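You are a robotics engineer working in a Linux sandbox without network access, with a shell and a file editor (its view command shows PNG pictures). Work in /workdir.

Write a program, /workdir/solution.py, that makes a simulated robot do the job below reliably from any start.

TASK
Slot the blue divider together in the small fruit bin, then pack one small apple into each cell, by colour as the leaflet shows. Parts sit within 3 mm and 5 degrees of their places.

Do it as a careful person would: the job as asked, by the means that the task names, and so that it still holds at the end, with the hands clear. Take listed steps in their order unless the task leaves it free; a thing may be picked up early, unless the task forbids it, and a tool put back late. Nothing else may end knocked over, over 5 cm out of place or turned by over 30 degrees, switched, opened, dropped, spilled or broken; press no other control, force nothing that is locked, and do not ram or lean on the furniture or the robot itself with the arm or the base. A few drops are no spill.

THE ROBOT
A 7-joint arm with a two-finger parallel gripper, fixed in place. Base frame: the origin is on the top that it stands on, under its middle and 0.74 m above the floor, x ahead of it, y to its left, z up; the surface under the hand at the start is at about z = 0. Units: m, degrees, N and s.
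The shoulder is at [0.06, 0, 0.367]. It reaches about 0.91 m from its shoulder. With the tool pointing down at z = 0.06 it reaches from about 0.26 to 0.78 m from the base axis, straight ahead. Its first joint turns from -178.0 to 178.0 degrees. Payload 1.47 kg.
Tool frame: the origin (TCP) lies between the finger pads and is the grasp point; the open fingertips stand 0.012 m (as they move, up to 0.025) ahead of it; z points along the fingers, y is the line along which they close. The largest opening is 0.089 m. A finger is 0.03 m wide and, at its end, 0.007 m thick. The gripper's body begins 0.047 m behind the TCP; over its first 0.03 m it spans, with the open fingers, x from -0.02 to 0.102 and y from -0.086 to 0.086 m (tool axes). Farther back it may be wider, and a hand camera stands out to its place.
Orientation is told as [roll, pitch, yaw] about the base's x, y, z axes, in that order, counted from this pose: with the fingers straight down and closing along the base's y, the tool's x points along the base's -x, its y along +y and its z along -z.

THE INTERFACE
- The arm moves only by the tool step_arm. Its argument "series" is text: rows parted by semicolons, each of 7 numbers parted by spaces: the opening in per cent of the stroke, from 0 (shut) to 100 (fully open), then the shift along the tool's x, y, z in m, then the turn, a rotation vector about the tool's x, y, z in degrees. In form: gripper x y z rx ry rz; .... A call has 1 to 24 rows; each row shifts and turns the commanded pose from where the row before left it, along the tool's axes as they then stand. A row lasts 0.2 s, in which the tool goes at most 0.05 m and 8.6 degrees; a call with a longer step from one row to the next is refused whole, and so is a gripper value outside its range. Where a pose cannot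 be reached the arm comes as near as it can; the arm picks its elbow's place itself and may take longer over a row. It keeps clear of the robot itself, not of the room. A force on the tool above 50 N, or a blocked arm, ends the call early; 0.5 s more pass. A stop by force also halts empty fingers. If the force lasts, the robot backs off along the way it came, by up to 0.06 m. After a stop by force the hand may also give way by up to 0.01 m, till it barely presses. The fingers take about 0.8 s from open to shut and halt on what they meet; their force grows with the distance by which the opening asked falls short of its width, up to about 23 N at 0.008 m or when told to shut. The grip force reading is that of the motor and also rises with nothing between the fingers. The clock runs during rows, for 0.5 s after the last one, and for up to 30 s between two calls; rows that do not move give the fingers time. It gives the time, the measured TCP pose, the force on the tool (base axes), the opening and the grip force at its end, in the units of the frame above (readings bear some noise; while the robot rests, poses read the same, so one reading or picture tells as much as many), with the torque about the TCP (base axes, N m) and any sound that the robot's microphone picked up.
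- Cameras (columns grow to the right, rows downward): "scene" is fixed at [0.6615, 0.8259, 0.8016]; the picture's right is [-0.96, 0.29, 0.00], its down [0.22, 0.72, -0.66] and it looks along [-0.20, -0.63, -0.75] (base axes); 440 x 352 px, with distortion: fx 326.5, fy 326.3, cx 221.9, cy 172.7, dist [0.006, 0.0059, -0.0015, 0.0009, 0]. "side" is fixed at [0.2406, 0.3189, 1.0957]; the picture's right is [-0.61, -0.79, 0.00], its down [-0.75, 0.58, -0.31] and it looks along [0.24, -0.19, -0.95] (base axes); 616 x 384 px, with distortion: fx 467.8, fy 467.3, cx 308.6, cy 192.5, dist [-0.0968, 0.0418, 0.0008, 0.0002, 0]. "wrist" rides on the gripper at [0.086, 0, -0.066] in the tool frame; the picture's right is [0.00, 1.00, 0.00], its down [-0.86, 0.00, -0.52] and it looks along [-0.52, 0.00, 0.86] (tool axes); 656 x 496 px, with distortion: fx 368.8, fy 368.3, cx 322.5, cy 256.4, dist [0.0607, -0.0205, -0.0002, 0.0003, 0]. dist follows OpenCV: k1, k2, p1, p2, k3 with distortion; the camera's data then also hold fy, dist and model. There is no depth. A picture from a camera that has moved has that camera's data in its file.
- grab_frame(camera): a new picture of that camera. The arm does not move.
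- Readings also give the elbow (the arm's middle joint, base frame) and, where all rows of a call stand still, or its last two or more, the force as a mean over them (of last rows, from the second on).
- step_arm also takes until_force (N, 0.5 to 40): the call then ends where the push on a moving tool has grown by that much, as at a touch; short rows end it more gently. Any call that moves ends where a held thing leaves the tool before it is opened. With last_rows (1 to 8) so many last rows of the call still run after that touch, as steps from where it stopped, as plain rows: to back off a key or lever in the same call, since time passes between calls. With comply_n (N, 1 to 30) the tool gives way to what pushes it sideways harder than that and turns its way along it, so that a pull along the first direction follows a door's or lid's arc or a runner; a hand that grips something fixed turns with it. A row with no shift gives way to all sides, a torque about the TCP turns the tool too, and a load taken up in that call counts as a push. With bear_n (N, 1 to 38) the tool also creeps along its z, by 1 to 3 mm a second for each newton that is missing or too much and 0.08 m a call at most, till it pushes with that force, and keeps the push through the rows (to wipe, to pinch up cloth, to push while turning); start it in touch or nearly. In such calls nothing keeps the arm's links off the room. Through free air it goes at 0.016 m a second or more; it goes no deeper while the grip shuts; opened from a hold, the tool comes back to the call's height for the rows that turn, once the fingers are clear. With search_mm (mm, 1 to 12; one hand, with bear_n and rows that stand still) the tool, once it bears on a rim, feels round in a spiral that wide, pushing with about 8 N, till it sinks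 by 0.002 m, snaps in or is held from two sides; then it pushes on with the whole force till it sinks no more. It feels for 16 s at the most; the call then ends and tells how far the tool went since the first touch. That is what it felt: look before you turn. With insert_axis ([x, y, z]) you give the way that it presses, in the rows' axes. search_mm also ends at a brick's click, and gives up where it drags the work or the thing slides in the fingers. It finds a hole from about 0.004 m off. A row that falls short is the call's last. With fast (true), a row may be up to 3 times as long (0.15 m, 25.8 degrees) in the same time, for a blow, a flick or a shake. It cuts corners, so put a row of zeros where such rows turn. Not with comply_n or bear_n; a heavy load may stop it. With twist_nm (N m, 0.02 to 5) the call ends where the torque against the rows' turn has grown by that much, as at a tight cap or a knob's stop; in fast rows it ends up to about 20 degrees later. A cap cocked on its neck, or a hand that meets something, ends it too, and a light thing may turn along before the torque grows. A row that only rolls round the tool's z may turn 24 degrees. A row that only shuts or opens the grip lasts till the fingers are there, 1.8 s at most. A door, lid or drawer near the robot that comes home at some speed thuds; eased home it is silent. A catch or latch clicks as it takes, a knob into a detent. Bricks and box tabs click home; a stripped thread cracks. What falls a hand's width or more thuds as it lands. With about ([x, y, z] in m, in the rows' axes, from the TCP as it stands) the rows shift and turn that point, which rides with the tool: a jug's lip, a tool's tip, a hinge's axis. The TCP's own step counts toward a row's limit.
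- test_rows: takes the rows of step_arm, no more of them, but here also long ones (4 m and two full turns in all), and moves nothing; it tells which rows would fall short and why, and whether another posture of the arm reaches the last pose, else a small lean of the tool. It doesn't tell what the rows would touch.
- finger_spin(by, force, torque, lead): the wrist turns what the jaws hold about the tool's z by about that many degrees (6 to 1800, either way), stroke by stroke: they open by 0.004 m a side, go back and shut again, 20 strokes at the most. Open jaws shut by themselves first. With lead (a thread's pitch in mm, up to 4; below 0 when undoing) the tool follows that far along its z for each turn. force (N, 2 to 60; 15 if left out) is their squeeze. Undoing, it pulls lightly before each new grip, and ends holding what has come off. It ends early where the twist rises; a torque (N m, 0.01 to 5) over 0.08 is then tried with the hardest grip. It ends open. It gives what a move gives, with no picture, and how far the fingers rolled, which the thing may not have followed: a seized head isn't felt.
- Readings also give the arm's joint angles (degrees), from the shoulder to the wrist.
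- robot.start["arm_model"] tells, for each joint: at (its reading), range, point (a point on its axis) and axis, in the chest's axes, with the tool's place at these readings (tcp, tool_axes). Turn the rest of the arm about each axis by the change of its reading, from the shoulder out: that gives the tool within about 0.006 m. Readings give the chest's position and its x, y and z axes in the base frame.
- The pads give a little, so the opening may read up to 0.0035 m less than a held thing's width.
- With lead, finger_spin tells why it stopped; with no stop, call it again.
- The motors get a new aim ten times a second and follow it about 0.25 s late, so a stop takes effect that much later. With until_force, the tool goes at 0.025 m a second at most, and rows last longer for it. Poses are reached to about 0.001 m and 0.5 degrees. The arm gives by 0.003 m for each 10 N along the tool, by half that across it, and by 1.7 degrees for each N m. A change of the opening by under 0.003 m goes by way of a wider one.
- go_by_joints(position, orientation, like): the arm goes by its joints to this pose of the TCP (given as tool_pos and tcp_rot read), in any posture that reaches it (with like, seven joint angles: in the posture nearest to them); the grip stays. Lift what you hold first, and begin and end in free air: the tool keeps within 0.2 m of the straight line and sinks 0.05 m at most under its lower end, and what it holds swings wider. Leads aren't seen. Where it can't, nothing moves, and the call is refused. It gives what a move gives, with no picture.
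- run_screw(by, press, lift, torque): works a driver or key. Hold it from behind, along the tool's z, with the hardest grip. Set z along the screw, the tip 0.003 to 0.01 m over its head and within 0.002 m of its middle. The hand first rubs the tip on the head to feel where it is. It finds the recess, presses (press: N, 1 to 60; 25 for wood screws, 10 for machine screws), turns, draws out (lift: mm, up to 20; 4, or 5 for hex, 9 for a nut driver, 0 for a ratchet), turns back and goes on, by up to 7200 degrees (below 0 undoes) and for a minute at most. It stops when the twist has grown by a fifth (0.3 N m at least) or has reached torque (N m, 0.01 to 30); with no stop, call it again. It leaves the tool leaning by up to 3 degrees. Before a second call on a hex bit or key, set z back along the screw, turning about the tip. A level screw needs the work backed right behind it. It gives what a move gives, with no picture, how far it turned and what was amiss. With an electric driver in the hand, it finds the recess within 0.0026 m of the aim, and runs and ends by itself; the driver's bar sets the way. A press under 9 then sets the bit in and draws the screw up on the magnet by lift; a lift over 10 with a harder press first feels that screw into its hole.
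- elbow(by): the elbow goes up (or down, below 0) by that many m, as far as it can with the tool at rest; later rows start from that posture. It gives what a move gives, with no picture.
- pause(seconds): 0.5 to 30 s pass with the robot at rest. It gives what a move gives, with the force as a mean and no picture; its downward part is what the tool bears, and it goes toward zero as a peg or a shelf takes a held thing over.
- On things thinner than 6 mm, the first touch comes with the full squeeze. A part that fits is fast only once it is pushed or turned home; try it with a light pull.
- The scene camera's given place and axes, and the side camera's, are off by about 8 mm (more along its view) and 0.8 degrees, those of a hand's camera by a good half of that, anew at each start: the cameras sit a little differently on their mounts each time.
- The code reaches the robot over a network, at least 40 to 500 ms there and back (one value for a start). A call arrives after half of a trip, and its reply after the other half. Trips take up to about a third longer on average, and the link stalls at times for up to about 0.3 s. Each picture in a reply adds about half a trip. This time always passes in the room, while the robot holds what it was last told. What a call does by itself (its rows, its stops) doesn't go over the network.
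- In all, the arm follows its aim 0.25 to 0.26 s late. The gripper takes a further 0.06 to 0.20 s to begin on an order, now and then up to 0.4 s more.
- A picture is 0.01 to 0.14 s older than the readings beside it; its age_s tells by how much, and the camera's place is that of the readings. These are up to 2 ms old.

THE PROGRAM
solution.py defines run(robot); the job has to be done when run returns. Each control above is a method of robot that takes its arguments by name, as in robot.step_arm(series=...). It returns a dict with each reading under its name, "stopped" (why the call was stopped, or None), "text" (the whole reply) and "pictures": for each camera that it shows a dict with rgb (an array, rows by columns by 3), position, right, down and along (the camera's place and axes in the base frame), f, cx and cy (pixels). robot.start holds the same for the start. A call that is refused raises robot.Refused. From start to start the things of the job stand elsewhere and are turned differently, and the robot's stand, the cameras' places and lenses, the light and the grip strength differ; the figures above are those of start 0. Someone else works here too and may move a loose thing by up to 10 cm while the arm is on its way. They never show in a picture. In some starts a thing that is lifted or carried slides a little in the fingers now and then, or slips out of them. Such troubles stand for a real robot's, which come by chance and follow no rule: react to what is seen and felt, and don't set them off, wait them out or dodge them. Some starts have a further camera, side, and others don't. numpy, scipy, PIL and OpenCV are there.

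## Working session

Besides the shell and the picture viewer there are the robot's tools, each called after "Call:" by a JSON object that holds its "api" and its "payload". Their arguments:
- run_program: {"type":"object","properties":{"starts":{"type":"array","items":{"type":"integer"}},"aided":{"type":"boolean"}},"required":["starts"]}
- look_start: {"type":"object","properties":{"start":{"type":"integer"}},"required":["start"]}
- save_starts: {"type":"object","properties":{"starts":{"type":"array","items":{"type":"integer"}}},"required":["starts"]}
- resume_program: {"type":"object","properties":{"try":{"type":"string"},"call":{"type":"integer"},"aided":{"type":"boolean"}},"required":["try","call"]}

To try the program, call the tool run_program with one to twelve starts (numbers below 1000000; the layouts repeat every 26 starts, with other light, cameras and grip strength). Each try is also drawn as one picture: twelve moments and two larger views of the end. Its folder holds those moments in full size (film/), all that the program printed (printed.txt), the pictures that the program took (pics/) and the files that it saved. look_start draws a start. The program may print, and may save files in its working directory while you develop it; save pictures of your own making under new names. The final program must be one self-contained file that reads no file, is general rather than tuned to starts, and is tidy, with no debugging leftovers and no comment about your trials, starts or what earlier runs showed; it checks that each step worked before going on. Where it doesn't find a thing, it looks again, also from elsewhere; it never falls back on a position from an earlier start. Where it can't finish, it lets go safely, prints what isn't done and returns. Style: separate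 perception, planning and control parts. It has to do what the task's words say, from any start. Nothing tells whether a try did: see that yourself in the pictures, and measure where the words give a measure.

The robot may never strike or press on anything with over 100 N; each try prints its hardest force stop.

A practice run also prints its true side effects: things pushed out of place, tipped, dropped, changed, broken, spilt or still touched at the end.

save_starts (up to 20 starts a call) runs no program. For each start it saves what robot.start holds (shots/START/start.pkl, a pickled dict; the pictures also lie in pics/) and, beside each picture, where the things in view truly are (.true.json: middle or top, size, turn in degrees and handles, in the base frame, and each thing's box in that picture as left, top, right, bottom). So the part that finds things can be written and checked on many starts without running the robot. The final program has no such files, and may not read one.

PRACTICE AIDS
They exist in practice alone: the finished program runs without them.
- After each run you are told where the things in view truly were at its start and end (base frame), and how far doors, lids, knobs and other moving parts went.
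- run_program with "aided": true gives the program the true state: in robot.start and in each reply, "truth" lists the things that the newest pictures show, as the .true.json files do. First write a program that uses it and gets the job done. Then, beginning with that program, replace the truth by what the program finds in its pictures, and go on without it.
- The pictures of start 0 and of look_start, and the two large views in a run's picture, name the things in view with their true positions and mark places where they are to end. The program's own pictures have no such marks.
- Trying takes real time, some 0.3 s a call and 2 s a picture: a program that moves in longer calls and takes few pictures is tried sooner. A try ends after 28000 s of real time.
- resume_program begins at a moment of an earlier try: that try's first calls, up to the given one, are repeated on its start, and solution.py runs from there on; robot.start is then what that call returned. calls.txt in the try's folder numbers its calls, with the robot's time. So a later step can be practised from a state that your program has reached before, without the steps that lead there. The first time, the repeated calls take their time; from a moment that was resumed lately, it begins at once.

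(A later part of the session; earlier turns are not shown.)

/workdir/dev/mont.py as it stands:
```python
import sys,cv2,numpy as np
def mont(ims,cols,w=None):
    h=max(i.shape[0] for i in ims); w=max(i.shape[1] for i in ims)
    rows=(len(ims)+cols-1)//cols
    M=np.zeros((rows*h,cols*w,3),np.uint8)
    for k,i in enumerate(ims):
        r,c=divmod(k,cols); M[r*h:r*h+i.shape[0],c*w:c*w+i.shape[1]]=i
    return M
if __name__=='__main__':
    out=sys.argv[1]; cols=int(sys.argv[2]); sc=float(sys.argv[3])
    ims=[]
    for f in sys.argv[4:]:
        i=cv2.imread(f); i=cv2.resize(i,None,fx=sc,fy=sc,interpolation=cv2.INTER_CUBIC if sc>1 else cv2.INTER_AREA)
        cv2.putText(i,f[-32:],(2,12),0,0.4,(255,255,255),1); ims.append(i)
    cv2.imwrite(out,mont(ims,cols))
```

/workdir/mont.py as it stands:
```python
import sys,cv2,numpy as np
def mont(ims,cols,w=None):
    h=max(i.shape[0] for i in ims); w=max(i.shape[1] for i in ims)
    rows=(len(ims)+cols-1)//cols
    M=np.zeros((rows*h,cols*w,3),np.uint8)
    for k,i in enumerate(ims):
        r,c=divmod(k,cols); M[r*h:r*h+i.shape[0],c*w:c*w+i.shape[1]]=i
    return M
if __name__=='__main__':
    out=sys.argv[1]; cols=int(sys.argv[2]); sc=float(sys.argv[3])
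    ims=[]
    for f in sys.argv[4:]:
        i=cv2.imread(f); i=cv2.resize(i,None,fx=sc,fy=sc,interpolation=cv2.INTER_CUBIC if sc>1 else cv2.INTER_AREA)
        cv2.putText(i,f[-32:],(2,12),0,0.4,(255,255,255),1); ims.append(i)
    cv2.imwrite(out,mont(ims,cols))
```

```bash
cd /workdir && sed -n 215,560p solution.py
```

```text
# ======================================================================================
# Perception
# ======================================================================================

Strip = namedtuple("Strip", "kind pose stray", defaults=[False])   # stray: not standing in the rack
Apple = namedtuple("Apple", "colour middle outline")   # outline: level offsets from the middle


def colour_mask(rgb, colour):
    r, g, b = np.moveaxis(np.asarray(rgb, np.float32) + 1.0, -1, 0)
    if colour == "orange":
        return (g > 0.40 * r) & (g < 0.77 * r + 25 * (r > 250)) & (b < 0.62 * g) & (b < 0.45 * r) & (r > 60)
    if colour == "red":
        return (g < 0.52 * r) & (b > 0.62 * g) & (b < 0.6 * r) & (r > 45)
    if colour == "yellow":
        return (g > 0.75 * r + 22 * (r > 250)) & (g < 1.12 * r) & (b < 0.57 * g) & (r > 75)
    if colour == "green":
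        return (g > 1.12 * r) & (b < 0.6 * g) & (g > 55)
    if colour == "blue":
        deep = (b > 1.9 * r) & (b > 1.45 * g) & (b > 40)
        return deep | ((b > 1.25 * r) & (b > 1.25 * g) & (g > 0.96 * r) & (b > 125))
    if colour == "bluish":
        return ((b > 1.3 * r + 3) & (b > 1.3 * g + 3)) | colour_mask(rgb, "blue")
    raise ValueError(colour)


class View:
    """A picture with its camera. A mount is the camera's error: a shift and a turn in its axes."""

    def __init__(self, picture, mount=None):
        self.rgb = np.asarray(picture["rgb"], np.float32)
        self.smooth = cv2.GaussianBlur(self.rgb, (0, 0), 0.8)
        self.size = np.array(self.rgb.shape[1::-1])
        self.focal = np.array([picture["f"], picture.get("fy", picture["f"])], float)
        self.centre = np.array([picture["cx"], picture["cy"]], float)
        self.distortion = np.array(picture.get("dist", np.zeros(5)), float)
        axes = np.column_stack([picture["right"], picture["down"], picture["along"]])
        self.told = Pose(np.array(picture["position"], float), Rotation.from_matrix(axes).as_matrix())
        self.set_mount(np.zeros(6) if mount is None else mount)
        self._masks = {}

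    def set_mount(self, mount):
        self.camera = self.told @ Pose(mount[:3], turn_by(mount[3:]))

    def mask(self, colour):
        if colour not in self._masks:
            self._masks[colour] = colour_mask(self.smooth, colour)
        return self._masks[colour]

    def project(self, points):
        seen = self.camera.local(points)
        x, y = np.moveaxis(np.clip(seen[..., :2] / np.maximum(seen[..., 2:], 1e-4), -1.5, 1.5), -1, 0)
        k1, k2, p1, p2, k3 = self.distortion
        rr = x * x + y * y
        gain = 1 + rr * (k1 + rr * (k2 + rr * k3))
        bent = [x * gain + 2 * p1 * x * y + p2 * (rr + 2 * x * x),
                y * gain + 2 * p2 * x * y + p1 * (rr + 2 * y * y)]
        return np.stack(bent, -1) * self.focal + self.centre

    def rays(self, pixels):
        flat = (np.asarray(pixels, float).reshape(-1, 1, 2) - self.centre) / self.focal
        straight = cv2.undistortPoints(flat, np.eye(3), self.distortion)[:, 0]
        return unit(np.column_stack([straight, np.ones(len(straight))])) @ self.camera.R.T

    def on_level(self, pixels, z):
        """Where the pixels' rays meet the height z; far away for rays that never do."""
        rays = self.rays(pixels)
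        return self.camera.p + rays * ((z - self.camera.p[2]) / np.minimum(rays[:, 2:], -1e-3))

    def inside(self, pixels, margin=0):
        return ((pixels >= margin) & (pixels <= self.size - 1 - margin)).all(-1)

    def unbent(self, points):
        """Where the points would be in a picture without distortion."""
        seen = self.camera.local(points)
        return self.focal * seen[..., :2] / np.maximum(seen[..., 2:], 1e-4)

    def plate(self):
        """The part of the picture that the robot's plate may take up."""
        rows, columns = np.arange(0, self.size[1], 4), np.arange(0, self.size[0], 4)
        pixels = grid(rows, columns)[:, ::-1] + 1.5
        gaps = [box_distance(self.on_level(pixels, z), PLATE) for z in np.linspace(PLATE[0][2], PLATE[1][2], 5)]
        gaps = np.min(gaps, axis=0).reshape(len(rows), len(columns))
        return cv2.resize(gaps, tuple(self.size.tolist())) < 0.008

    def pixels_per_metre(self, point):
        return self.focal[0] / max(self.camera.local(point)[2], 1e-3)

    def share(self, colour, points):
        """The share of the points in view that show the colour; None if most are out of view."""
        pixels = self.project(points)
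        seen = self.inside(pixels)
        return float(sample(self.mask(colour), pixels[seen]).mean()) if seen.mean() > 0.5 else None


def sample(image, pixels):
    return map_coordinates(np.asarray(image, np.float32), [pixels[..., 1], pixels[..., 0]],
                           order=1, mode="nearest")


def blobs(mask, least_area):
    """The pixels of each connected patch of the mask, largest first."""
    _, labels, stats, _ = cv2.connectedComponentsWithStats(mask.astype(np.uint8))
    areas = stats[1:, cv2.CC_STAT_AREA]
    return [np.argwhere(labels == i + 1)[:, ::-1].astype(float)
            for i in np.argsort(-areas) if areas[i] >= least_area]


def find_edges(view, channel, pixels, normals, reach, least_step):
    """Where the channel falls most steeply along each normal, and whether that is a clear edge."""
    offsets = np.arange(-reach - 1, reach + 1.01, 0.25)
    lines = pixels[:, None] + offsets[None, :, None] * normals[:, None]
    profile = sample(channel, lines)
    fall = profile[:, :-8] - profile[:, 8:]
    best = fall.argmax(1)
    rows = np.arange(len(best))
    near = np.abs(np.arange(fall.shape[1]) - best[:, None]) <= 6
    weight = np.maximum(fall - 0.6 * fall[rows, best][:, None], 0) * near + 1e-9
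    offset = (weight * offsets[4:-4]).sum(1) / weight.sum(1)
    clear = (view.inside(lines, 1).all(1) & (fall[rows, best] > least_step)
             & (best > 0) & (best < fall.shape[1] - 1))
    return pixels + offset[:, None] * normals, clear


def main_axis(points):
    return np.linalg.svd(points - points.mean(0), full_matrices=False)[2][0]


class Outline:
    """The outline of a patch of pixels, to be compared with that of a convex shape.

    Where the patch meets the picture's border or a hidden part, the shape may go on.
    """

    def __init__(self, view, pixels, hidden, grow=0.0):
        self.view = view
        angles = np.arange(72) * np.pi / 36
        self.directions = np.column_stack([np.cos(angles), np.sin(angles)])
        seen = view.inside(pixels, 2) & (sample(cv2.dilate(hidden.astype(np.uint8), np.ones((9, 9))), pixels) == 0)
        extent = pixels @ self.directions.T
        self.extent = extent.max(0) + grow
        self.extremes = pixels[extent.argmax(0)]
        self.known = extent[~seen].max(0, initial=-np.inf) < self.extent - 6
        border = np.vstack([pixels[seen][::1 + seen.sum() // 100], self.extremes[:1]])
        self.border = view.unbent(view.camera.p + view.rays(border))

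    def errors(self, corners):
        """By how many pixels the shape reaches past the patch, in each direction."""
        over = (self.view.project(corners) @ self.directions.T).max(0) - self.extent
        return np.where(self.known, over, np.minimum(over, 0))

    def border_errors(self, corners):
        """By how many pixels some of the patch's pixels lie outside the shape."""
        shape = self.view.unbent(corners)
        hull = shape[cv2.convexHull(shape.astype(np.float32), returnPoints=False)[:, 0]]
        normals = unit((np.roll(hull, -1, 0) - hull)[:, ::-1] * [1, -1])
        return ((self.border[:, None] - hull) * normals).sum(-1).max(1)


# ---- the bin -------------------------------------------------------------------------

def spot_bin(view):
    """The bin's rough pose from its orange outline, or None."""
    mask = cv2.morphologyEx(view.mask("orange").astype(np.uint8), cv2.MORPH_OPEN, np.ones((3, 3)))
    divider = view.mask("blue") | view.mask("red") | view.mask("yellow") | view.mask("green")
    filled = cv2.morphologyEx(mask, cv2.MORPH_CLOSE, np.ones((15, 15))).astype(bool)
    best = None
    for pixels in blobs(mask.astype(bool) | (filled & divider), 600)[:2]:
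        outline = Outline(view, pixels, view.plate, 0.5)
        middle = view.on_level(pixels.mean(0), BIN_RIM)[0]
        scale = view.pixels_per_metre(middle)
        for heading in range(0, 180, 30):
            fit = least_squares(
                lambda v: outline.errors(upright(v[0], v[1], 0, v[2]).apply(bin_corners())) / scale,
                [middle[0], middle[1], heading], loss="cauchy", f_scale=0.004, x_scale=[0.01, 0.01, 5])
            if np.median(np.abs(fit.fun)) < 0.012 and (best is None or fit.cost < best.cost):
                best = fit
    return None if best is None else upright(best.x[0], best.x[1], 0, best.x[2])


def align_on_bin(view, bin_pose):
    """The mount of a fixed camera that puts the bin, whose pose is known, where the view shows it."""
    seen = spot_bin(view)
    if seen is None:
        return np.zeros(6)
    pixels = view.project(turned_like(seen, bin_pose).apply(bin_corners()))

    def errors(mount):
        view.set_mount(mount)
        off = view.project(bin_pose.apply(bin_corners())) - pixels
        return np.append(off.ravel() / 2, mount / ([0.01] * 3 + [0.8] * 3))

    return least_squares(errors, np.zeros(6), x_scale=[0.01] * 3 + [0.8] * 3).x


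def rim_edges(view, pose, reach):
    """The rim's edges that face the camera cleanly, found near where the pose puts them.

    Gives the points in the bin's frame, the axis that each one's edge fixes, the pixels found,
    the edges' normals in the picture, and how many points were looked for.
    """
    eye = pose.local(view.camera.p)
    r, g, b = np.moveaxis(view.rgb, -1, 0)
    kinds = [(BIN_OUTER, BIN_RIM - 0.0003, r - b, 0.0, 25), (BIN_INNER, BIN_RIM + 0.0003, -g, 0.03, 15)]
    found, sought, lit = [], 0, view.smooth[..., 0] > 70
    kinds = kinds if reach <= 4 else kinds[:1]
    for (half, z, channel, inset, step), axis, side in itertools.product(kinds, (0, 1), SIDES):
        if side * eye[axis] > half[axis] - inset:
            continue
        points = np.full((40, 3), z)
        points[:, axis] = side * half[axis]
        points[:, 1 - axis] = np.linspace(-0.9, 0.9, 40) * half[1 - axis]
        pixels = view.project(pose.apply(points))
        along = unit(view.project(pose.apply(points + 0.001 * np.eye(3)[1 - axis])) - pixels + 1e-9)
        outward = view.project(pose.apply(points + 0.001 * side * np.eye(3)[axis])) - pixels
        normals = unit(outward - (outward * along).sum(1, keepdims=True) * along + 1e-9)
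        edges, clear = find_edges(view, channel, pixels, normals, reach, step)
        clear &= sample(view.mask("orange"), edges - 2.5 * normals) > 0.5
        sought += (view.inside(pixels, 8) & (sample(lit, pixels) > 0.5)).sum()
        found.append((points[clear], np.full(clear.sum(), axis), edges[clear], normals[clear]))
    return [np.concatenate(part) for part in zip(*found)] + [sought]


def rim_errors(view, pose, edges):
    points, _, pixels, normals, _ = edges
    return ((view.project(pose.apply(points)) - pixels) * normals).sum(1)


def rim_is_matched(view, pose, edges):
    good = np.abs(rim_errors(view, pose, edges)) < 1.0
    return good.sum() > 0.55 * edges[4] and min((good & (edges[1] == axis)).sum() for axis in (0, 1)) >= 12


def bin_is_there(view, pose):
    """Whether what the view shows of the rim is where the pose puts it."""
    edges = rim_edges(view, pose, 4)
    good = np.abs(rim_errors(view, pose, edges)) < 2.5
    return good.sum() >= max(12, 0.3 * edges[4])


def fit_bin(view, guess):
    """The bin's exact pose from a guess that is a few millimetres off at most, or None."""
    v = np.array([guess.p[0], guess.p[1], guess.heading])

    def pose_of(v):
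        return upright(v[0], v[1], guess.p[2], v[2])

    for reach in (12, 6, 3, 3):
        edges = rim_edges(view, pose_of(v), reach)
        start = v
        v = least_squares(lambda v: np.append(rim_errors(view, pose_of(v), edges), (v - start) / [0.01, 0.01, 4]),
                          v, loss="cauchy", f_scale=reach / 6, x_scale=[0.001, 0.001, 0.4]).x
    return pose_of(v) if rim_is_matched(view, pose_of(v), edges) else None


def calibrate_on_bin(views, guess):
    """The bin's pose and the hand camera's mount from several views of the bin, or None."""
    v = np.array([guess.p[0], guess.p[1], 0.0, guess.heading, 0, 0, 0, 0, 0, 0])
    spread = np.array([1, 1, 0.0002, 100] + [0.005] * 3 + [0.6] * 3)
    prior = v.copy()

    def mounted(v):
        for view in views:
            view.set_mount(v[4:])
        return upright(*v[:4])

    def errors(v):
        pose = mounted(v)
        return np.concatenate([rim_errors(view, pose, e) for view, e in zip(views, edges)] + [(v - prior) / spread])

    for reach in (24, 14, 8, 3, 3):
        pose = mounted(v)
        edges = [rim_edges(view, pose, reach) for view in views]
        v = least_squares(errors, v, loss="cauchy", f_scale=reach / 6,
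                          x_scale=[0.001] * 3 + [0.3] + [0.001] * 3 + [0.2] * 3).x
    pose = mounted(v)
    if all(rim_is_matched(view, pose, e) for view, e in zip(views, edges)):
        return pose, v[4:]
    return None


# ---- the leaflet ---------------------------------------------------------------------

def saturation(rgb):
    return 1 - (rgb.min(-1) + 8) / (rgb.max(-1) + 8)


def sheet_samples():
    """Points of the leaflet that are printed in colour, and points close by them that are blank."""
    square = np.array([place for place in grid(*[[-1, -0.5, 0, 0.5, 1]] * 2) if np.abs(place).max() == 1])
    pictures = ([(middle, SKETCH_SIDES) for middle in SKETCHES]
                + [(CLOSE_UP, np.diag(CLOSE_UP_HALF)), (PLAN, np.diag(PLAN_HALF))])
    printed = np.vstack([middle + size * square @ sides for middle, sides in pictures for size in (0.45, 0.88)])
    near = np.vstack([middle + 1.14 * square @ sides for middle, sides in pictures])
    margins = np.vstack([grid([-0.204, 0.204], np.linspace(0.02, 0.29, 10)),
                         grid(np.linspace(-0.19, 0.19, 14), [0.146, 0.243]), grid(np.linspace(0.08, 0.19, 5), [0.29])])
    return on_sheet(printed), on_sheet(np.vstack([near, margins]))


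class LeafletMatch:
    """How much places (x, y, heading) look like the leaflet: colour in its pictures, paper between."""

    def __init__(self, view):
        self.view = view
        colourful = np.clip((saturation(view.smooth) - 0.18) / 0.2, 0, 1)
        paper = (1 - colourful) * (view.smooth.max(-1) > 70)
        self.parts = list(zip(sheet_samples(), (colourful, paper)))

    def scores(self, places, every=1):
        c, s = np.cos(np.radians(places[:, 2:])), np.sin(np.radians(places[:, 2:]))
        score = 1.0
        for points, image in self.parts:
            x, y, z = points[::every].T
            world = np.stack([places[:, :1] + c * x - s * y, places[:, 1:2] + s * x + c * y, z + 0 * c], -1)
            pixels = self.view.project(world)
            score = score * np.where(self.view.inside(pixels), sample(image, pixels), 0.4).mean(1)
        return score


def spot_leaflet(view, around, reach):
    """The leaflet's pose within reach of a point, facing the robot's side, or None."""
    match = LeafletMatch(view)
    steps = np.arange(-reach, reach + 0.001, 0.025)
    places = grid(around[0] + steps, around[1] + steps, np.arange(-180, 180, 10))
    facing = wrap(places[:, 2] + 90 - bearing(places.T))
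    places = places[(np.abs(facing) < 70) & (np.hypot(places[:, 0], places[:, 1]) > 0.3)]
    if len(places) == 0:
        return None
    scores = np.concatenate([match.scores(part, 5) for part in np.array_split(places, 1 + len(places) // 1000)])
    scale = np.array([0.01, 0.01, 3.0])
    fits = [minimize(lambda v: -match.scores((v * scale)[None])[0], place / scale, method="Nelder-Mead",
                     options={"initial_simplex": place / scale + np.vstack([np.zeros(3), np.eye(3)]), "xatol": 0.02})
            for place in places[np.argsort(-scores)[:8]]]
    best = min(fits, key=lambda fit: fit.fun)
    x, y, heading = best.x * scale
    return upright(x, y, 0, heading) if -best.fun > 0.36 else None


def sheet_colour(view, leaflet, place, radius):
    """The apple colour that is printed at a place on the leaflet, or None."""
    points = leaflet.apply(on_sheet(place + radius * grid(*[np.linspace(-0.7, 0.7, 5)] * 2)))
    shares = {colour: view.share(colour, points) or 0.0 for colour in APPLE_COLOURS}
    colour = max(shares, key=shares.get)
    return colour if shares[colour] > 0.5 else None
```

Call:
{"api": "run_program", "payload": {"starts": [156026,156080,156133,156187,156240,156293,156348,156403,156458,156513,156568,156623], "aided": false}}

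```text
start 156026: the program ran to its end; ended at 839 s after 430 calls; force stops 0; side effects: none; picture: runs/040_start156026/film.png
truly, at the start (base frame, m): small fruit bin middle [0.56, 0.144, 0.028], turned -45.0 degrees; long divider strip middle [0.739, 0.461, 0.03], turned -53.0 degrees; short divider strip middle [0.696, 0.428, 0.03], turned -53.0 degrees; long divider strip middle [0.653, 0.395, 0.03], turned -53.0 degrees; short divider strip middle [0.61, 0.363, 0.03], turned -53.0 degrees; small apple middle [0.25, -0.051, 0.03], turned 71.0 degrees; small apple middle [0.226, -0.128, 0.029], turned 138.0 degrees; small apple middle [0.201, -0.203, 0.029], turned -155.0 degrees; small apple middle [0.327, -0.076, 0.029], turned -88.0 degrees; small apple middle [0.301, -0.152, 0.03], turned -21.0 degrees; small apple middle [0.275, -0.229, 0.029], turned 46.0 degrees; small apple middle [0.402, -0.103, 0.03], turned 113.0 degrees; small apple middle [0.378, -0.179, 0.029], turned -180.0 degrees; small apple middle [0.352, -0.254, 0.03], turned -113.0 degrees; apple tray middle [0.301, -0.153, 0.007], turned -109.0 degrees; packing leaflet middle [0.696, -0.165, 0.133], turned -137.0 degrees
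truly, at the end (base frame, m): small fruit bin middle [0.56, 0.144, 0.028], turned -45.0 degrees; long divider strip middle [0.533, 0.116, 0.025], turned -45.0 degrees; short divider strip middle [0.528, 0.175, 0.025], turned 45.0 degrees; long divider strip middle [0.588, 0.171, 0.025], turned -45.0 degrees; short divider strip middle [0.591, 0.112, 0.025], turned 45.0 degrees; small apple middle [0.615, 0.199, 0.031], turned 102.0 degrees; small apple middle [0.567, 0.027, 0.03], turned -151.0 degrees; small apple middle [0.442, 0.151, 0.03], turned -14.0 degrees; small apple middle [0.56, 0.143, 0.03], turned -72.0 degrees; small apple middle [0.504, 0.09, 0.031], turned -55.0 degrees; small apple middle [0.553, 0.261, 0.03], turned 107.0 degrees; small apple middle [0.623, 0.081, 0.031], turned 143.0 degrees; small apple middle [0.679, 0.137, 0.03], turned -176.0 degrees; small apple middle [0.498, 0.206, 0.031], turned -63.0 degrees; packing leaflet middle [0.696, -0.165, 0.133], turned -137.0 degrees; strip rack middle [0.692, 0.426, 0.012], turned -143.0 degrees
The divider is in and the apples are packed.

start 156080: the program ran to its end; ended at 878 s after 445 calls; force stops 0; side effects: none; picture: runs/040_start156080/film.png
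truly, at the start (base frame, m): small fruit bin middle [0.325, -0.169, 0.028], turned 95.0 degrees; long divider strip middle [0.312, 0.222, 0.03], turned 31.0 degrees; short divider strip middle [0.339, 0.175, 0.03], turned 31.0 degrees; long divider strip middle [0.367, 0.129, 0.03], turned 31.0 degrees; short divider strip middle [0.394, 0.082, 0.03], turned 31.0 degrees; small apple middle [0.223, -0.392, 0.03], turned 84.0 degrees; small apple middle [0.216, -0.472, 0.029], turned 151.0 degrees; small apple middle [0.208, -0.55, 0.029], turned -142.0 degrees; small apple middle [0.303, -0.399, 0.029], turned -75.0 degrees; small apple middle [0.295, -0.479, 0.03], turned -8.0 degrees; small apple middle [0.286, -0.559, 0.029], turned 59.0 degrees; small apple middle [0.529, -0.433, 0.026], turned -27.0 degrees; small apple middle [0.375, -0.488, 0.029], turned -167.0 degrees; small apple middle [0.366, -0.567, 0.03], turned -100.0 degrees; apple tray middle [0.295, -0.479, 0.007], turned -96.0 degrees; packing leaflet middle [0.61, -0.123, 0.133], turned -90.0 degrees
truly, at the end (base frame, m): small fruit bin middle [0.325, -0.17, 0.028], turned 95.0 degrees; long divider strip middle [0.363, -0.166, 0.025], turned -85.0 degrees; short divider strip middle [0.322, -0.125, 0.025], turned 5.0 degrees; long divider strip middle [0.286, -0.173, 0.025], turned -85.0 degrees; short divider strip middle [0.329, -0.213, 0.025], turned 5.0 degrees; small apple middle [0.318, -0.081, 0.031], turned 114.0 degrees; small apple middle [0.396, -0.076, 0.03], turned -169.0 degrees; small apple middle [0.408, -0.251, 0.03], turned 16.0 degrees; small apple middle [0.324, -0.169, 0.03], turned -45.0 degrees; small apple middle [0.246, -0.176, 0.031], turned -45.0 degrees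; small apple middle [0.254, -0.265, 0.03], turned 99.0 degrees; small apple middle [0.402, -0.163, 0.031], turned -22.0 degrees; small apple middle [0.241, -0.088, 0.03], turned -137.0 degrees; small apple middle [0.331, -0.258, 0.031], turned -70.0 degrees; apple tray middle [0.295, -0.479, 0.007], turned -96.0 degrees; packing leaflet middle [0.61, -0.123, 0.133], turned -90.0 degrees
The divider is in and the apples are packed.

start 156133: the program ran to its end; ended at 646 s after 379 calls; force stops 0; side effects: none; picture: runs/040_start156133/film.png
truly, at the start (base frame, m): small fruit bin middle [0.383, -0.275, 0.028], turned 179.0 degrees; long divider strip middle [0.757, -0.124, 0.03], turned -68.0 degrees; short divider strip middle [0.707, -0.144, 0.03], turned -68.0 degrees; long divider strip middle [0.657, -0.164, 0.03], turned -68.0 degrees; short divider strip middle [0.607, -0.185, 0.03], turned -68.0 degrees; small apple middle [0.112, -0.209, 0.03], turned 6.0 degrees; small apple middle [0.032, -0.219, 0.029], turned 73.0 degrees; small apple middle [-0.047, -0.228, 0.029], turned 140.0 degrees; small apple middle [0.121, -0.288, 0.029], turned -153.0 degrees; small apple middle [0.042, -0.297, 0.03], turned -86.0 degrees; small apple middle [-0.039, -0.306, 0.029], turned -19.0 degrees; small apple middle [0.129, -0.368, 0.03], turned 48.0 degrees; small apple middle [0.05, -0.378, 0.029], turned 115.0 degrees; small apple middle [-0.029, -0.386, 0.03], turned -178.0 degrees; apple tray middle [0.041, -0.297, 0.007], turned -174.0 degrees; packing leaflet middle [0.331, -0.564, 0.133], turned -179.0 degrees
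truly, at the end (base frame, m): small fruit bin middle [0.384, -0.275, 0.028], turned 179.0 degrees; long divider strip middle [0.383, -0.314, 0.025], turned -1.0 degrees; short divider strip middle [0.34, -0.274, 0.025], turned -91.0 degrees; long divider strip middle [0.384, -0.236, 0.025], turned -1.0 degrees; short divider strip middle [0.427, -0.275, 0.025], turned -91.0 degrees; small apple middle [0.384, -0.195, 0.031], turned 46.0 degrees; small apple middle [0.472, -0.356, 0.03], turned 168.0 degrees; small apple middle [0.298, -0.195, 0.03], turned -150.0 degrees; small apple middle [0.383, -0.275, 0.03], turned -139.0 degrees; small apple middle [0.383, -0.353, 0.031], turned -96.0 degrees; small apple middle [0.294, -0.351, 0.03], turned 45.0 degrees; small apple middle [0.472, -0.277, 0.031], turned 73.0 degrees; small apple middle [0.474, -0.199, 0.03], turned 119.0 degrees; small apple middle [0.297, -0.274, 0.031], turned -123.0 degrees; packing leaflet middle [0.331, -0.564, 0.133], turned -179.0 degrees; apple tray middle [0.041, -0.297, 0.007], turned -174.0 degrees
The divider is in and the apples are packed.

start 156187: the program ran to its end; ended at 833 s after 406 calls; force stops 0; side effects: none; picture: runs/040_start156187/film.png
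truly, at the start (base frame, m): small fruit bin middle [0.444, -0.044, 0.028], turned -60.0 degrees; long divider strip middle [0.235, 0.299, 0.03], turned 44.0 degrees; short divider strip middle [0.273, 0.26, 0.03], turned 44.0 degrees; long divider strip middle [0.31, 0.221, 0.03], turned 44.0 degrees; short divider strip middle [0.348, 0.182, 0.03], turned 44.0 degrees; small apple middle [0.592, -0.244, 0.03], turned 118.0 degrees; small apple middle [0.63, -0.315, 0.029], turned -175.0 degrees; small apple middle [0.668, -0.384, 0.029], turned -108.0 degrees; small apple middle [0.662, -0.206, 0.029], turned -41.0 degrees; small apple middle [0.7, -0.277, 0.03], turned 26.0 degrees; small apple middle [0.737, -0.348, 0.029], turned 93.0 degrees; small apple middle [0.734, -0.169, 0.03], turned 160.0 degrees; small apple middle [0.772, -0.239, 0.029], turned -133.0 degrees; small apple middle [0.808, -0.31, 0.03], turned -66.0 degrees; packing leaflet middle [0.694, 0.145, 0.133], turned -44.0 degrees; strip rack middle [0.291, 0.24, 0.012], turned -46.0 degrees
truly, at the end (base frame, m): small fruit bin middle [0.444, -0.044, 0.028], turned -60.0 degrees; long divider strip middle [0.478, -0.025, 0.025], turned -60.0 degrees; short divider strip middle [0.423, -0.006, 0.025], turned 30.0 degrees; long divider strip middle [0.411, -0.064, 0.025], turned -60.0 degrees; short divider strip middle [0.466, -0.083, 0.025], turned 30.0 degrees; small apple middle [0.401, 0.032, 0.031], turned -157.0 degrees; small apple middle [0.334, -0.008, 0.03], turned -150.0 degrees; small apple middle [0.421, -0.16, 0.03], turned -84.0 degrees; small apple middle [0.443, -0.045, 0.03], turned -26.0 degrees; small apple middle [0.512, -0.005, 0.031], turned 46.0 degrees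; small apple middle [0.556, -0.083, 0.03], turned 118.0 degrees; small apple middle [0.376, -0.084, 0.031], turned 150.0 degrees; small apple middle [0.47, 0.072, 0.03], turned -118.0 degrees; small apple middle [0.489, -0.122, 0.031], turned -16.0 degrees; strip rack middle [0.292, 0.24, 0.012], turned -46.0 degrees; packing leaflet middle [0.694, 0.145, 0.133], turned -44.0 degrees
The divider is in and the apples are packed.

start 156240: the program ran to its end; ended at 891 s after 476 calls; force stops 0; side effects: none; picture: runs/040_start156240/film.png
truly, at the start (base frame, m): small fruit bin middle [0.304, -0.15, 0.028], turned -95.0 degrees; long divider strip middle [0.303, 0.253, 0.03], turned -17.0 degrees; short divider strip middle [0.287, 0.202, 0.03], turned -17.0 degrees; long divider strip middle [0.271, 0.15, 0.03], turned -17.0 degrees; short divider strip middle [0.256, 0.098, 0.03], turned -17.0 degrees; small apple middle [0.235, -0.385, 0.03], turned 90.0 degrees; small apple middle [0.236, -0.466, 0.029], turned 157.0 degrees; small apple middle [0.236, -0.545, 0.029], turned -136.0 degrees; small apple middle [0.315, -0.384, 0.029], turned -69.0 degrees; small apple middle [0.315, -0.465, 0.03], turned -2.0 degrees; small apple middle [0.18, -0.643, 0.025], turned -119.0 degrees; small apple middle [0.395, -0.385, 0.03], turned 132.0 degrees; small apple middle [0.396, -0.465, 0.029], turned -161.0 degrees; small apple middle [0.396, -0.544, 0.03], turned -94.0 degrees; packing leaflet middle [0.572, -0.103, 0.133], turned -89.0 degrees; strip rack middle [0.279, 0.176, 0.012], turned -107.0 degrees
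truly, at the end (base frame, m): small fruit bin middle [0.304, -0.15, 0.028], turned -95.0 degrees; long divider strip middle [0.343, -0.154, 0.025], turned -95.0 degrees; short divider strip middle [0.3, -0.194, 0.025], turned -5.0 degrees; long divider strip middle [0.265, -0.147, 0.025], turned -95.0 degrees; short divider strip middle [0.308, -0.106, 0.025], turned -5.0 degrees; small apple middle [0.312, -0.063, 0.031], turned 105.0 degrees; small apple middle [0.235, -0.055, 0.03], turned 177.0 degrees; small apple middle [0.218, -0.231, 0.03], turned 14.0 degrees; small apple middle [0.303, -0.15, 0.03], turned -50.0 degrees; small apple middle [0.381, -0.158, 0.031], turned 23.0 degrees; small apple middle [0.374, -0.245, 0.03], turned -79.0 degrees; small apple middle [0.225, -0.143, 0.031], turned 121.0 degrees; small apple middle [0.391, -0.07, 0.03], turned -146.0 degrees; small apple middle [0.296, -0.238, 0.031], turned -74.0 degrees; packing leaflet middle [0.572, -0.103, 0.133], turned -89.0 degrees; strip rack middle [0.28, 0.177, 0.012], turned -107.0 degrees
The divider is in and the apples are packed.

start 156293: the program ran to its end; ended at 685 s after 384 calls; force stops 0; side effects: none; picture: runs/040_start156293/film.png
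truly, at the start (base frame, m): small fruit bin middle [0.362, 0.278, 0.028], turned -178.0 degrees; long divider strip middle [-0.027, 0.355, 0.03], turned 63.0 degrees; short divider strip middle [0.021, 0.33, 0.03], turned 63.0 degrees; long divider strip middle [0.069, 0.306, 0.03], turned 63.0 degrees; short divider strip middle [0.117, 0.281, 0.03], turned 63.0 degrees; small apple middle [0.581, 0.186, 0.03], turned -179.0 degrees; small apple middle [0.661, 0.188, 0.029], turned -112.0 degrees; small apple middle [0.74, 0.19, 0.029], turned -45.0 degrees; small apple middle [0.579, 0.267, 0.029], turned 22.0 degrees; small apple middle [0.659, 0.267, 0.03], turned 89.0 degrees; small apple middle [0.74, 0.268, 0.029], turned 156.0 degrees; small apple middle [0.579, 0.347, 0.03], turned -137.0 degrees; small apple middle [0.659, 0.349, 0.029], turned -70.0 degrees; small apple middle [0.738, 0.349, 0.03], turned -3.0 degrees
truly, at the end (base frame, m): small fruit bin middle [0.362, 0.278, 0.028], turned -178.0 degrees; long divider strip middle [0.361, 0.317, 0.025], turned 2.0 degrees; short divider strip middle [0.406, 0.28, 0.025], turned 92.0 degrees; long divider strip middle [0.363, 0.24, 0.025], turned 2.0 degrees; short divider strip middle [0.317, 0.277, 0.025], turned 92.0 degrees; small apple middle [0.365, 0.2, 0.031], turned -158.0 degrees; small apple middle [0.271, 0.355, 0.03], turned -91.0 degrees; small apple middle [0.446, 0.36, 0.03], turned 7.0 degrees; small apple middle [0.361, 0.277, 0.03], turned 98.0 degrees; small apple middle [0.36, 0.356, 0.031], turned 140.0 degrees; small apple middle [0.453, 0.201, 0.03], turned -177.0 degrees; small apple middle [0.275, 0.276, 0.031], turned -132.0 degrees; small apple middle [0.275,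 0.198, 0.03], turned -44.0 degrees; small apple middle [0.449, 0.281, 0.031], turned 23.0 degrees; strip rack middle [0.045, 0.318, 0.012], turned -27.0 degrees; apple tray middle [0.66, 0.268, 0.007], turned 1.0 degrees
The divider is in and the apples are packed.

start 156348: the program ran to its end; ended at 876 s after 477 calls; force stops 0; side effects: none; picture: runs/040_start156348/film.png
truly, at the start (base frame, m): small fruit bin middle [0.378, 0.049, 0.028], turned 131.0 degrees; long divider strip middle [0.651, 0.3, 0.03], turned -28.0 degrees; short divider strip middle [0.625, 0.253, 0.03], turned -28.0 degrees; long divider strip middle [0.6, 0.205, 0.03], turned -28.0 degrees; short divider strip middle [0.574, 0.158, 0.03], turned -28.0 degrees; small apple middle [0.225, -0.086, 0.03], turned 47.0 degrees; small apple middle [0.17, -0.145, 0.029], turned 114.0 degrees; small apple middle [0.116, -0.202, 0.029], turned -179.0 degrees; small apple middle [0.284, -0.14, 0.029], turned -112.0 degrees; small apple middle [0.228, -0.198, 0.03], turned -45.0 degrees; small apple middle [0.172, -0.257, 0.029], turned 22.0 degrees; small apple middle [0.459, -0.246, 0.026], turned -26.0 degrees; small apple middle [0.287, -0.255, 0.029], turned 156.0 degrees; small apple middle [0.232, -0.312, 0.03], turned -137.0 degrees; packing leaflet middle [0.707, -0.105, 0.133], turned -125.0 degrees; apple tray middle [0.228, -0.199, 0.007], turned -133.0 degrees
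truly, at the end (base frame, m): small fruit bin middle [0.38, 0.051, 0.028], turned 131.0 degrees; long divider strip middle [0.41, 0.077, 0.025], turned -49.0 degrees; short divider strip middle [0.41, 0.019, 0.025], turned 41.0 degrees; long divider strip middle [0.351, 0.026, 0.025], turned -49.0 degrees; short divider strip middle [0.351, 0.084, 0.025], turned 41.0 degrees; small apple middle [0.322, 0.118, 0.031], turned 93.0 degrees; small apple middle [0.265, 0.066, 0.03], turned -159.0 degrees; small apple middle [0.38, -0.066, 0.03], turned -92.0 degrees; small apple middle [0.38, 0.051, 0.03], turned -76.0 degrees; small apple middle [0.322, 0.0, 0.031], turned 77.0 degrees; small apple middle [0.498, 0.037, 0.03], turned 174.0 degrees; small apple middle [0.44, 0.104, 0.031], turned 5.0 degrees; small apple middle [0.383, 0.17, 0.03], turned 176.0 degrees; small apple middle [0.438, -0.015, 0.031], turned -67.0 degrees; strip rack middle [0.614, 0.231, 0.012], turned -118.0 degrees; apple tray middle [0.228, -0.199, 0.007], turned -133.0 degrees
The divider is in and the apples are packed.

start 156403: the program ran to its end; ended at 292 s after 177 calls; force stops 0; side effects: none; picture: runs/040_start156403/film.png
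truly, at the start (base frame, m): small fruit bin middle [0.389, -0.234, 0.028], turned 179.0 degrees; long divider strip middle [0.753, -0.133, 0.03], turned -83.0 degrees; short divider strip middle [0.699, -0.14, 0.03], turned -83.0 degrees; long divider strip middle [0.646, -0.146, 0.03], turned -83.0 degrees; short divider strip middle [0.592, -0.153, 0.03], turned -83.0 degrees; small apple middle [0.078, -0.172, 0.03], turned 10.0 degrees; small apple middle [-0.001, -0.188, 0.029], turned 77.0 degrees; small apple middle [-0.078, -0.202, 0.029], turned 144.0 degrees; small apple middle [0.093, -0.251, 0.029], turned -149.0 degrees; small apple middle [0.014, -0.265, 0.03], turned -82.0 degrees; small apple middle [-0.065, -0.279, 0.029], turned -15.0 degrees; small apple middle [0.183, -0.378, 0.026], turned -119.0 degrees; small apple middle [0.028, -0.345, 0.029], turned 119.0 degrees; small apple middle [-0.05, -0.359, 0.03], turned -174.0 degrees; apple tray middle [0.014, -0.266, 0.007], turned -170.0 degrees; packing leaflet middle [0.333, -0.56, 0.133], turned 179.0 degrees
truly, at the end (base frame, m): small fruit bin middle [0.389, -0.234, 0.028], turned 179.0 degrees; long divider strip middle [0.728, -0.136, 0.019], turned -83.0 degrees; short divider strip middle [0.699, -0.14, 0.03], turned -83.0 degrees; long divider strip middle [0.39, -0.195, 0.025], turned -1.0 degrees; short divider strip middle [0.592, -0.153, 0.03], turned -83.0 degrees; small apple middle [0.078, -0.172, 0.03], turned 10.0 degrees; small apple middle [-0.001, -0.188, 0.029], turned 77.0 degrees; small apple middle [-0.078, -0.202, 0.029], turned 144.0 degrees; small apple middle [0.093, -0.251, 0.029], turned -149.0 degrees; small apple middle [0.014, -0.265, 0.03], turned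 -82.0 degrees; small apple middle [-0.065, -0.279, 0.029], turned -15.0 degrees; small apple middle [0.183, -0.378, 0.026], turned -119.0 degrees; small apple middle [0.028, -0.345, 0.029], turned 119.0 degrees; small apple middle [-0.05, -0.359, 0.03], turned -174.0 degrees; strip rack middle [0.673, -0.143, 0.012], turned -173.0 degrees
Looking again, because the arm stopped: stopped in row 2: the held thing left the tool; the commanded pose is now the measured one.
Looking again, because no way to take the strip by its edges was found.
Looking again, because no way to take the strip by its edges was found.
Looking again, because no way to take the strip by its edges was found.
Looking again, because no way to take the strip by its edges was found.
Looking again, because no way to take the strip by its edges was found.
Looking again, because no way to take the strip by its edges was found.
Looking again, because no way to take the strip by its edges was found.
Looking again, because no way to take the strip by its edges was found.
Looking again, because no way to take the strip by its edges was found.
Stopped, because a long strip could not be set into its grooves. Not done: the divider, packing the apples.

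start 156458: the program ran to its end; ended at 836 s after 493 calls; force stops 0; side effects: none; picture: runs/040_start156458/film.png
truly, at the start (base frame, m): small fruit bin middle [0.437, -0.257, 0.028], turned -4.0 degrees; long divider strip middle [0.818, -0.298, 0.03], turned -80.0 degrees; short divider strip middle [0.765, -0.308, 0.03], turned -80.0 degrees; long divider strip middle [0.712, -0.318, 0.03], turned -80.0 degrees; short divider strip middle [0.659, -0.328, 0.03], turned -80.0 degrees; small apple middle [0.129, -0.199, 0.03], turned 15.0 degrees; small apple middle [0.052, -0.221, 0.029], turned 82.0 degrees; small apple middle [-0.024, -0.241, 0.029], turned 149.0 degrees; small apple middle [0.151, -0.276, 0.029], turned -144.0 degrees; small apple middle [0.073, -0.297, 0.03], turned -77.0 degrees; small apple middle [-0.005, -0.317, 0.029], turned -10.0 degrees; small apple middle [0.17, -0.354, 0.03], turned 57.0 degrees; small apple middle [0.094, -0.376, 0.029], turned 124.0 degrees; small apple middle [0.017, -0.395, 0.03], turned -169.0 degrees; apple tray middle [0.073, -0.297, 0.007], turned -165.0 degrees
truly, at the end (base frame, m): small fruit bin middle [0.437, -0.257, 0.028], turned -4.0 degrees; long divider strip middle [0.434, -0.296, 0.025], turned -4.0 degrees; short divider strip middle [0.393, -0.254, 0.025], turned -94.0 degrees; long divider strip middle [0.44, -0.218, 0.025], turned -5.0 degrees; short divider strip middle [0.48, -0.261, 0.025], turned -94.0 degrees; small apple middle [0.442, -0.178, 0.031], turned 30.0 degrees; small apple middle [0.52, -0.344, 0.03], turned 133.0 degrees; small apple middle [0.342, -0.328, 0.03], turned -85.0 degrees; small apple middle [0.437, -0.258, 0.03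], turned -148.0 degrees; small apple middle [0.431, -0.334, 0.031], turned -122.0 degrees; small apple middle [0.354, -0.172, 0.03], turned 45.0 degrees; small apple middle [0.525, -0.265, 0.031], turned 68.0 degrees; small apple middle [0.532, -0.186, 0.03], turned 113.0 degrees; small apple middle [0.347, -0.25, 0.031], turned -129.0 degrees; strip rack middle [0.742, -0.312, 0.012], turned -170.0 degrees; apple tray middle [0.073, -0.297, 0.007], turned -165.0 degrees
The divider is in and the apples are packed.

start 156513: the program ran to its end; ended at 729 s after 401 calls; force stops 0; side effects: none; picture: runs/040_start156513/film.png
truly, at the start (base frame, m): small fruit bin middle [0.415, -0.317, 0.028], turned 169.0 degrees; long divider strip middle [0.825, -0.245, 0.03], turned -106.0 degrees; short divider strip middle [0.773, -0.23, 0.03], turned -106.0 degrees; long divider strip middle [0.722, -0.216, 0.03], turned -106.0 degrees; short divider strip middle [0.67, -0.201, 0.03], turned -106.0 degrees; small apple middle [0.186, -0.284, 0.03], turned -1.0 degrees; small apple middle [0.105, -0.283, 0.029], turned 66.0 degrees; small apple middle [0.026, -0.282, 0.029], turned 133.0 degrees; small apple middle [0.185, -0.364, 0.029], turned -160.0 degrees; small apple middle [0.105, -0.362, 0.03], turned -93.0 degrees; small apple middle [0.024, -0.36, 0.029], turned -26.0 degrees; small apple middle [0.182, -0.444, 0.03], turned 41.0 degrees; small apple middle [0.103, -0.444, 0.029], turned 108.0 degrees; small apple middle [0.023, -0.441, 0.03], turned 175.0 degrees; apple tray middle [0.105, -0.363, 0.007], turned 179.0 degrees
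truly, at the end (base frame, m): small fruit bin middle [0.415, -0.317, 0.028], turned 169.0 degrees; long divider strip middle [0.408, -0.356, 0.025], turned -11.0 degrees; short divider strip middle [0.372, -0.309, 0.025], turned -101.0 degrees; long divider strip middle [0.422, -0.279, 0.025], turned -11.0 degrees; short divider strip middle [0.458, -0.325, 0.025], turned -101.0 degrees; small apple middle [0.5, -0.333, 0.031], turned -7.0 degrees; small apple middle [0.517, -0.256, 0.03], turned -54.0 degrees; small apple middle [0.342, -0.224, 0.03], turned 106.0 degrees; small apple middle [0.415, -0.317, 0.03], turned -156.0 degrees; small apple middle [0.4, -0.393, 0.031], turned -104.0 degrees; small apple middle [0.311, -0.377, 0.03], turned 8.0 degrees; small apple middle [0.428, -0.241, 0.031], turned 133.0 degrees; small apple middle [0.487, -0.412, 0.03], turned 114.0 degrees; small apple middle [0.328, -0.301, 0.031], turned -131.0 degrees; apple tray middle [0.105, -0.363, 0.007], turned 179.0 degrees; packing leaflet middle [0.445, -0.611, 0.133], turned 178.0 degrees
The divider is in and the apples are packed.

start 156568: the program ran to its end; ended at 1075 s after 602 calls; force stops 0; side effects: none; picture: runs/040_start156568/film.png
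truly, at the start (base frame, m): small fruit bin middle [0.323, 0.329, 0.028], turned 80.0 degrees; long divider strip middle [-0.042, 0.313, 0.03], turned 81.0 degrees; short divider strip middle [0.011, 0.304, 0.03], turned 81.0 degrees; long divider strip middle [0.064, 0.295, 0.03], turned 81.0 degrees; short divider strip middle [0.118, 0.286, 0.03], turned 81.0 degrees; small apple middle [0.573, 0.202, 0.03], turned 150.0 degrees; small apple middle [0.643, 0.163, 0.029], turned -143.0 degrees; small apple middle [0.712, 0.124, 0.029], turned -76.0 degrees; small apple middle [0.612, 0.272, 0.029], turned -9.0 degrees; small apple middle [0.681, 0.232, 0.03], turned 58.0 degrees; small apple middle [0.751, 0.192, 0.029], turned 125.0 degrees; small apple middle [0.653, 0.341, 0.03], turned -168.0 degrees; small apple middle [0.722, 0.303, 0.029], turned -101.0 degrees; small apple middle [0.791, 0.263, 0.03], turned -34.0 degrees; strip rack middle [0.038, 0.3, 0.012], turned -9.0 degrees; packing leaflet middle [0.356, 0.61, 0.133], turned 0.0 degrees
truly, at the end (base frame, m): small fruit bin middle [0.325, 0.329, 0.028], turned 80.0 degrees; long divider strip middle [0.287, 0.335, 0.025], turned 80.0 degrees; short divider strip middle [0.333, 0.372, 0.025], turned -10.0 degrees; long divider strip middle [0.364, 0.322, 0.025], turned 80.0 degrees; short divider strip middle [0.318, 0.285, 0.025], turned -10.0 degrees; small apple middle [0.311, 0.241, 0.031], turned 161.0 degrees; small apple middle [0.389, 0.228, 0.03], turned -148.0 degrees; small apple middle [0.419, 0.402, 0.03], turned -60.0 degrees; small apple middle [0.326, 0.329, 0.03], turned -15.0 degrees; small apple middle [0.249, 0.342, 0.031], turned 168.0 degrees; small apple middle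 [0.267, 0.43, 0.03], turned -172.0 degrees; small apple middle [0.404, 0.315, 0.031], turned -178.0 degrees; small apple middle [0.234, 0.253, 0.03], turned 155.0 degrees; small apple middle [0.341, 0.416, 0.031], turned -29.0 degrees; strip rack middle [0.049, 0.298, 0.012], turned -9.0 degrees; packing leaflet middle [0.356, 0.61, 0.133], turned 0.0 degrees
Stopped, because an apple does not stay in the middle of its cell. Not done: packing the apples.

start 156623: the program ran to its end; ended at 763 s after 378 calls; force stops 0; side effects: none; picture: runs/040_start156623/film.png
truly, at the start (base frame, m): small fruit bin middle [0.351, 0.28, 0.028], turned -83.0 degrees; long divider strip middle [-0.031, 0.304, 0.03], turned 113.0 degrees; short divider strip middle [0.019, 0.325, 0.03], turned 113.0 degrees; long divider strip middle [0.069, 0.346, 0.03], turned 113.0 degrees; short divider strip middle [0.119, 0.367, 0.03], turned 113.0 degrees; small apple middle [0.571, 0.221, 0.03], turned -180.0 degrees; small apple middle [0.651, 0.222, 0.029], turned -113.0 degrees; small apple middle [0.73, 0.223, 0.029], turned -46.0 degrees; small apple middle [0.57, 0.301, 0.029], turned 21.0 degrees; small apple middle [0.65, 0.301, 0.03], turned 88.0 degrees; small apple middle [0.841, 0.178, 0.025], turned 122.0 degrees; small apple middle [0.57, 0.381, 0.03], turned -138.0 degrees; small apple middle [0.65, 0.382, 0.029], turned -71.0 degrees; small apple middle [0.729, 0.382, 0.03], turned -4.0 degrees; strip rack middle [0.044, 0.335, 0.012], turned 23.0 degrees
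truly, at the end (base frame, m): small fruit bin middle [0.351, 0.28, 0.028], turned -83.0 degrees; long divider strip middle [0.313, 0.276, 0.025], turned 97.0 degrees; short divider strip middle [0.345, 0.323, 0.025], turned 7.0 degrees; long divider strip middle [0.389, 0.285, 0.025], turned 97.0 degrees; short divider strip middle [0.356, 0.236, 0.025], turned -173.0 degrees; small apple middle [0.34, 0.367, 0.031], turned -168.0 degrees; small apple middle [0.263, 0.359, 0.03], turned -100.0 degrees; small apple middle [0.282, 0.183, 0.03], turned -10.0 degrees; small apple middle [0.351, 0.28, 0.03], turned 34.0 degrees; small apple middle [0.428, 0.288, 0.031], turned 115.0 degrees; small apple middle [0.441, 0.2, 0.03], turned 145.0 degrees; small apple middle [0.274, 0.269, 0.031], turned -141.0 degrees; small apple middle [0.417, 0.378, 0.03], turned -58.0 degrees; small apple middle [0.361, 0.192, 0.031], turned 8.0 degrees; strip rack middle [0.048, 0.337, 0.012], turned 23.0 degrees; packing leaflet middle [0.466, 0.584, 0.133], turned 3.0 degrees
Looking again, because the arm stopped: stopped in row 1: the held thing left the tool; the commanded pose is now the measured one.
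The divider is in and the apples are packed.
```

```bash
cd /workdir && ls runs/040_start156403 runs/040_start156403/pics | head -80; cat lib.py | head -60; cat show.py
```

```text
runs/040_start156403:
calls.txt
film
film.png
pics
printed.txt
solution.py

runs/040_start156403/pics:
000_scene.json
000_scene.png
000_side.json
000_side.png
000_wrist.json
000_wrist.png
006_wrist.json
006_wrist.png
011_wrist.json
011_wrist.png
014_wrist.json
014_wrist.png
016_wrist.json
016_wrist.png
018_wrist.json
018_wrist.png
021_wrist.json
021_wrist.png
025_wrist.json
025_wrist.png
027_wrist.json
027_wrist.png
030_wrist.json
030_wrist.png
032_wrist.json
032_wrist.png
035_wrist.json
035_wrist.png
040_wrist.json
040_wrist.png
046_wrist.json
046_wrist.png
072_wrist.json
072_wrist.png
081_wrist.json
081_wrist.png
087_wrist.json
087_wrist.png
096_wrist.json
096_wrist.png
098_wrist.json
098_wrist.png
100_wrist.json
100_wrist.png
103_wrist.json
103_wrist.png
105_wrist.json
105_wrist.png
109_wrist.json
109_wrist.png
111_wrist.json
111_wrist.png
114_wrist.json
114_wrist.png
116_wrist.json
116_wrist.png
119_wrist.json
119_wrist.png
123_wrist.json
123_wrist.png
125_wrist.json
125_wrist.png
127_wrist.json
127_wrist.png
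130_wrist.json
130_wrist.png
132_wrist.json
132_wrist.png
136_wrist.json
136_wrist.png
138_wrist.json
"""offline helpers"""
import glob,json,cv2,numpy as np,pickle
np.set_printoptions(precision=4,suppress=True,linewidth=200)
src="".join(open(f).read() for f in sorted(glob.glob('/workdir/src/[0-8]*.py')))
def note(*a): print(*a)
exec(compile(src,'sol','exec'),globals())
def pic(run,n,cam='wrist'):
    f=glob.glob(f'/workdir/runs/{run}*/pics/{n:03d}_{cam}.png')[0]
    d=json.load(open(f[:-3]+'json')); d['rgb']=cv2.imread(f)[...,::-1].copy(); return d
def start(s): return pickle.load(open(f'/workdir/shots/{s}/start.pkl','rb'))
def picfile(run,call):
    d=glob.glob(f'/workdir/runs/{run}')[0]
    g=[int(l.split()[0]) for l in open(d+'/calls.txt') if 'grab_frame' in l]
    fs=sorted([f for f in glob.glob(d+'/pics/*.png') if '/000_' not in f],key=lambda f:int(f.split('/')[-1].split('_')[0]))
    g=g[len(g)-len(fs):]
    return fs[max(i for i,c in enumerate(g) if c<=call)]
def shot(run,call):
    f=picfile(run,call); d=json.load(open(f[:-3]+'json')); d['rgb']=cv2.imread(f)[...,::-1].copy(); return d
def mount_of(run):
    l=[l for l in open(f'/workdir/runs/{run}/log.txt') if '] bin [' in l][0]
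    import re; p=re.findall(r'\[([^\[\]]*)\]',l); h=float(l.split(']')[2].split('[')[0])
    return upright(*np.array(p[1].split(),float),h), np.array(p[2].split(),float)
def view(run,call): return View(shot(run,call),mount_of(run)[1])
"""show.py cols scale run:call,call ..."""
import sys,subprocess
from lib import picfile
fs=[picfile(a.split(':')[0],int(c)) for a in sys.argv[3:] for c in a.split(':')[1].split(',')]
subprocess.run(['python3','/workdir/mont.py','/tmp/m.png',sys.argv[1],sys.argv[2]]+fs)
```

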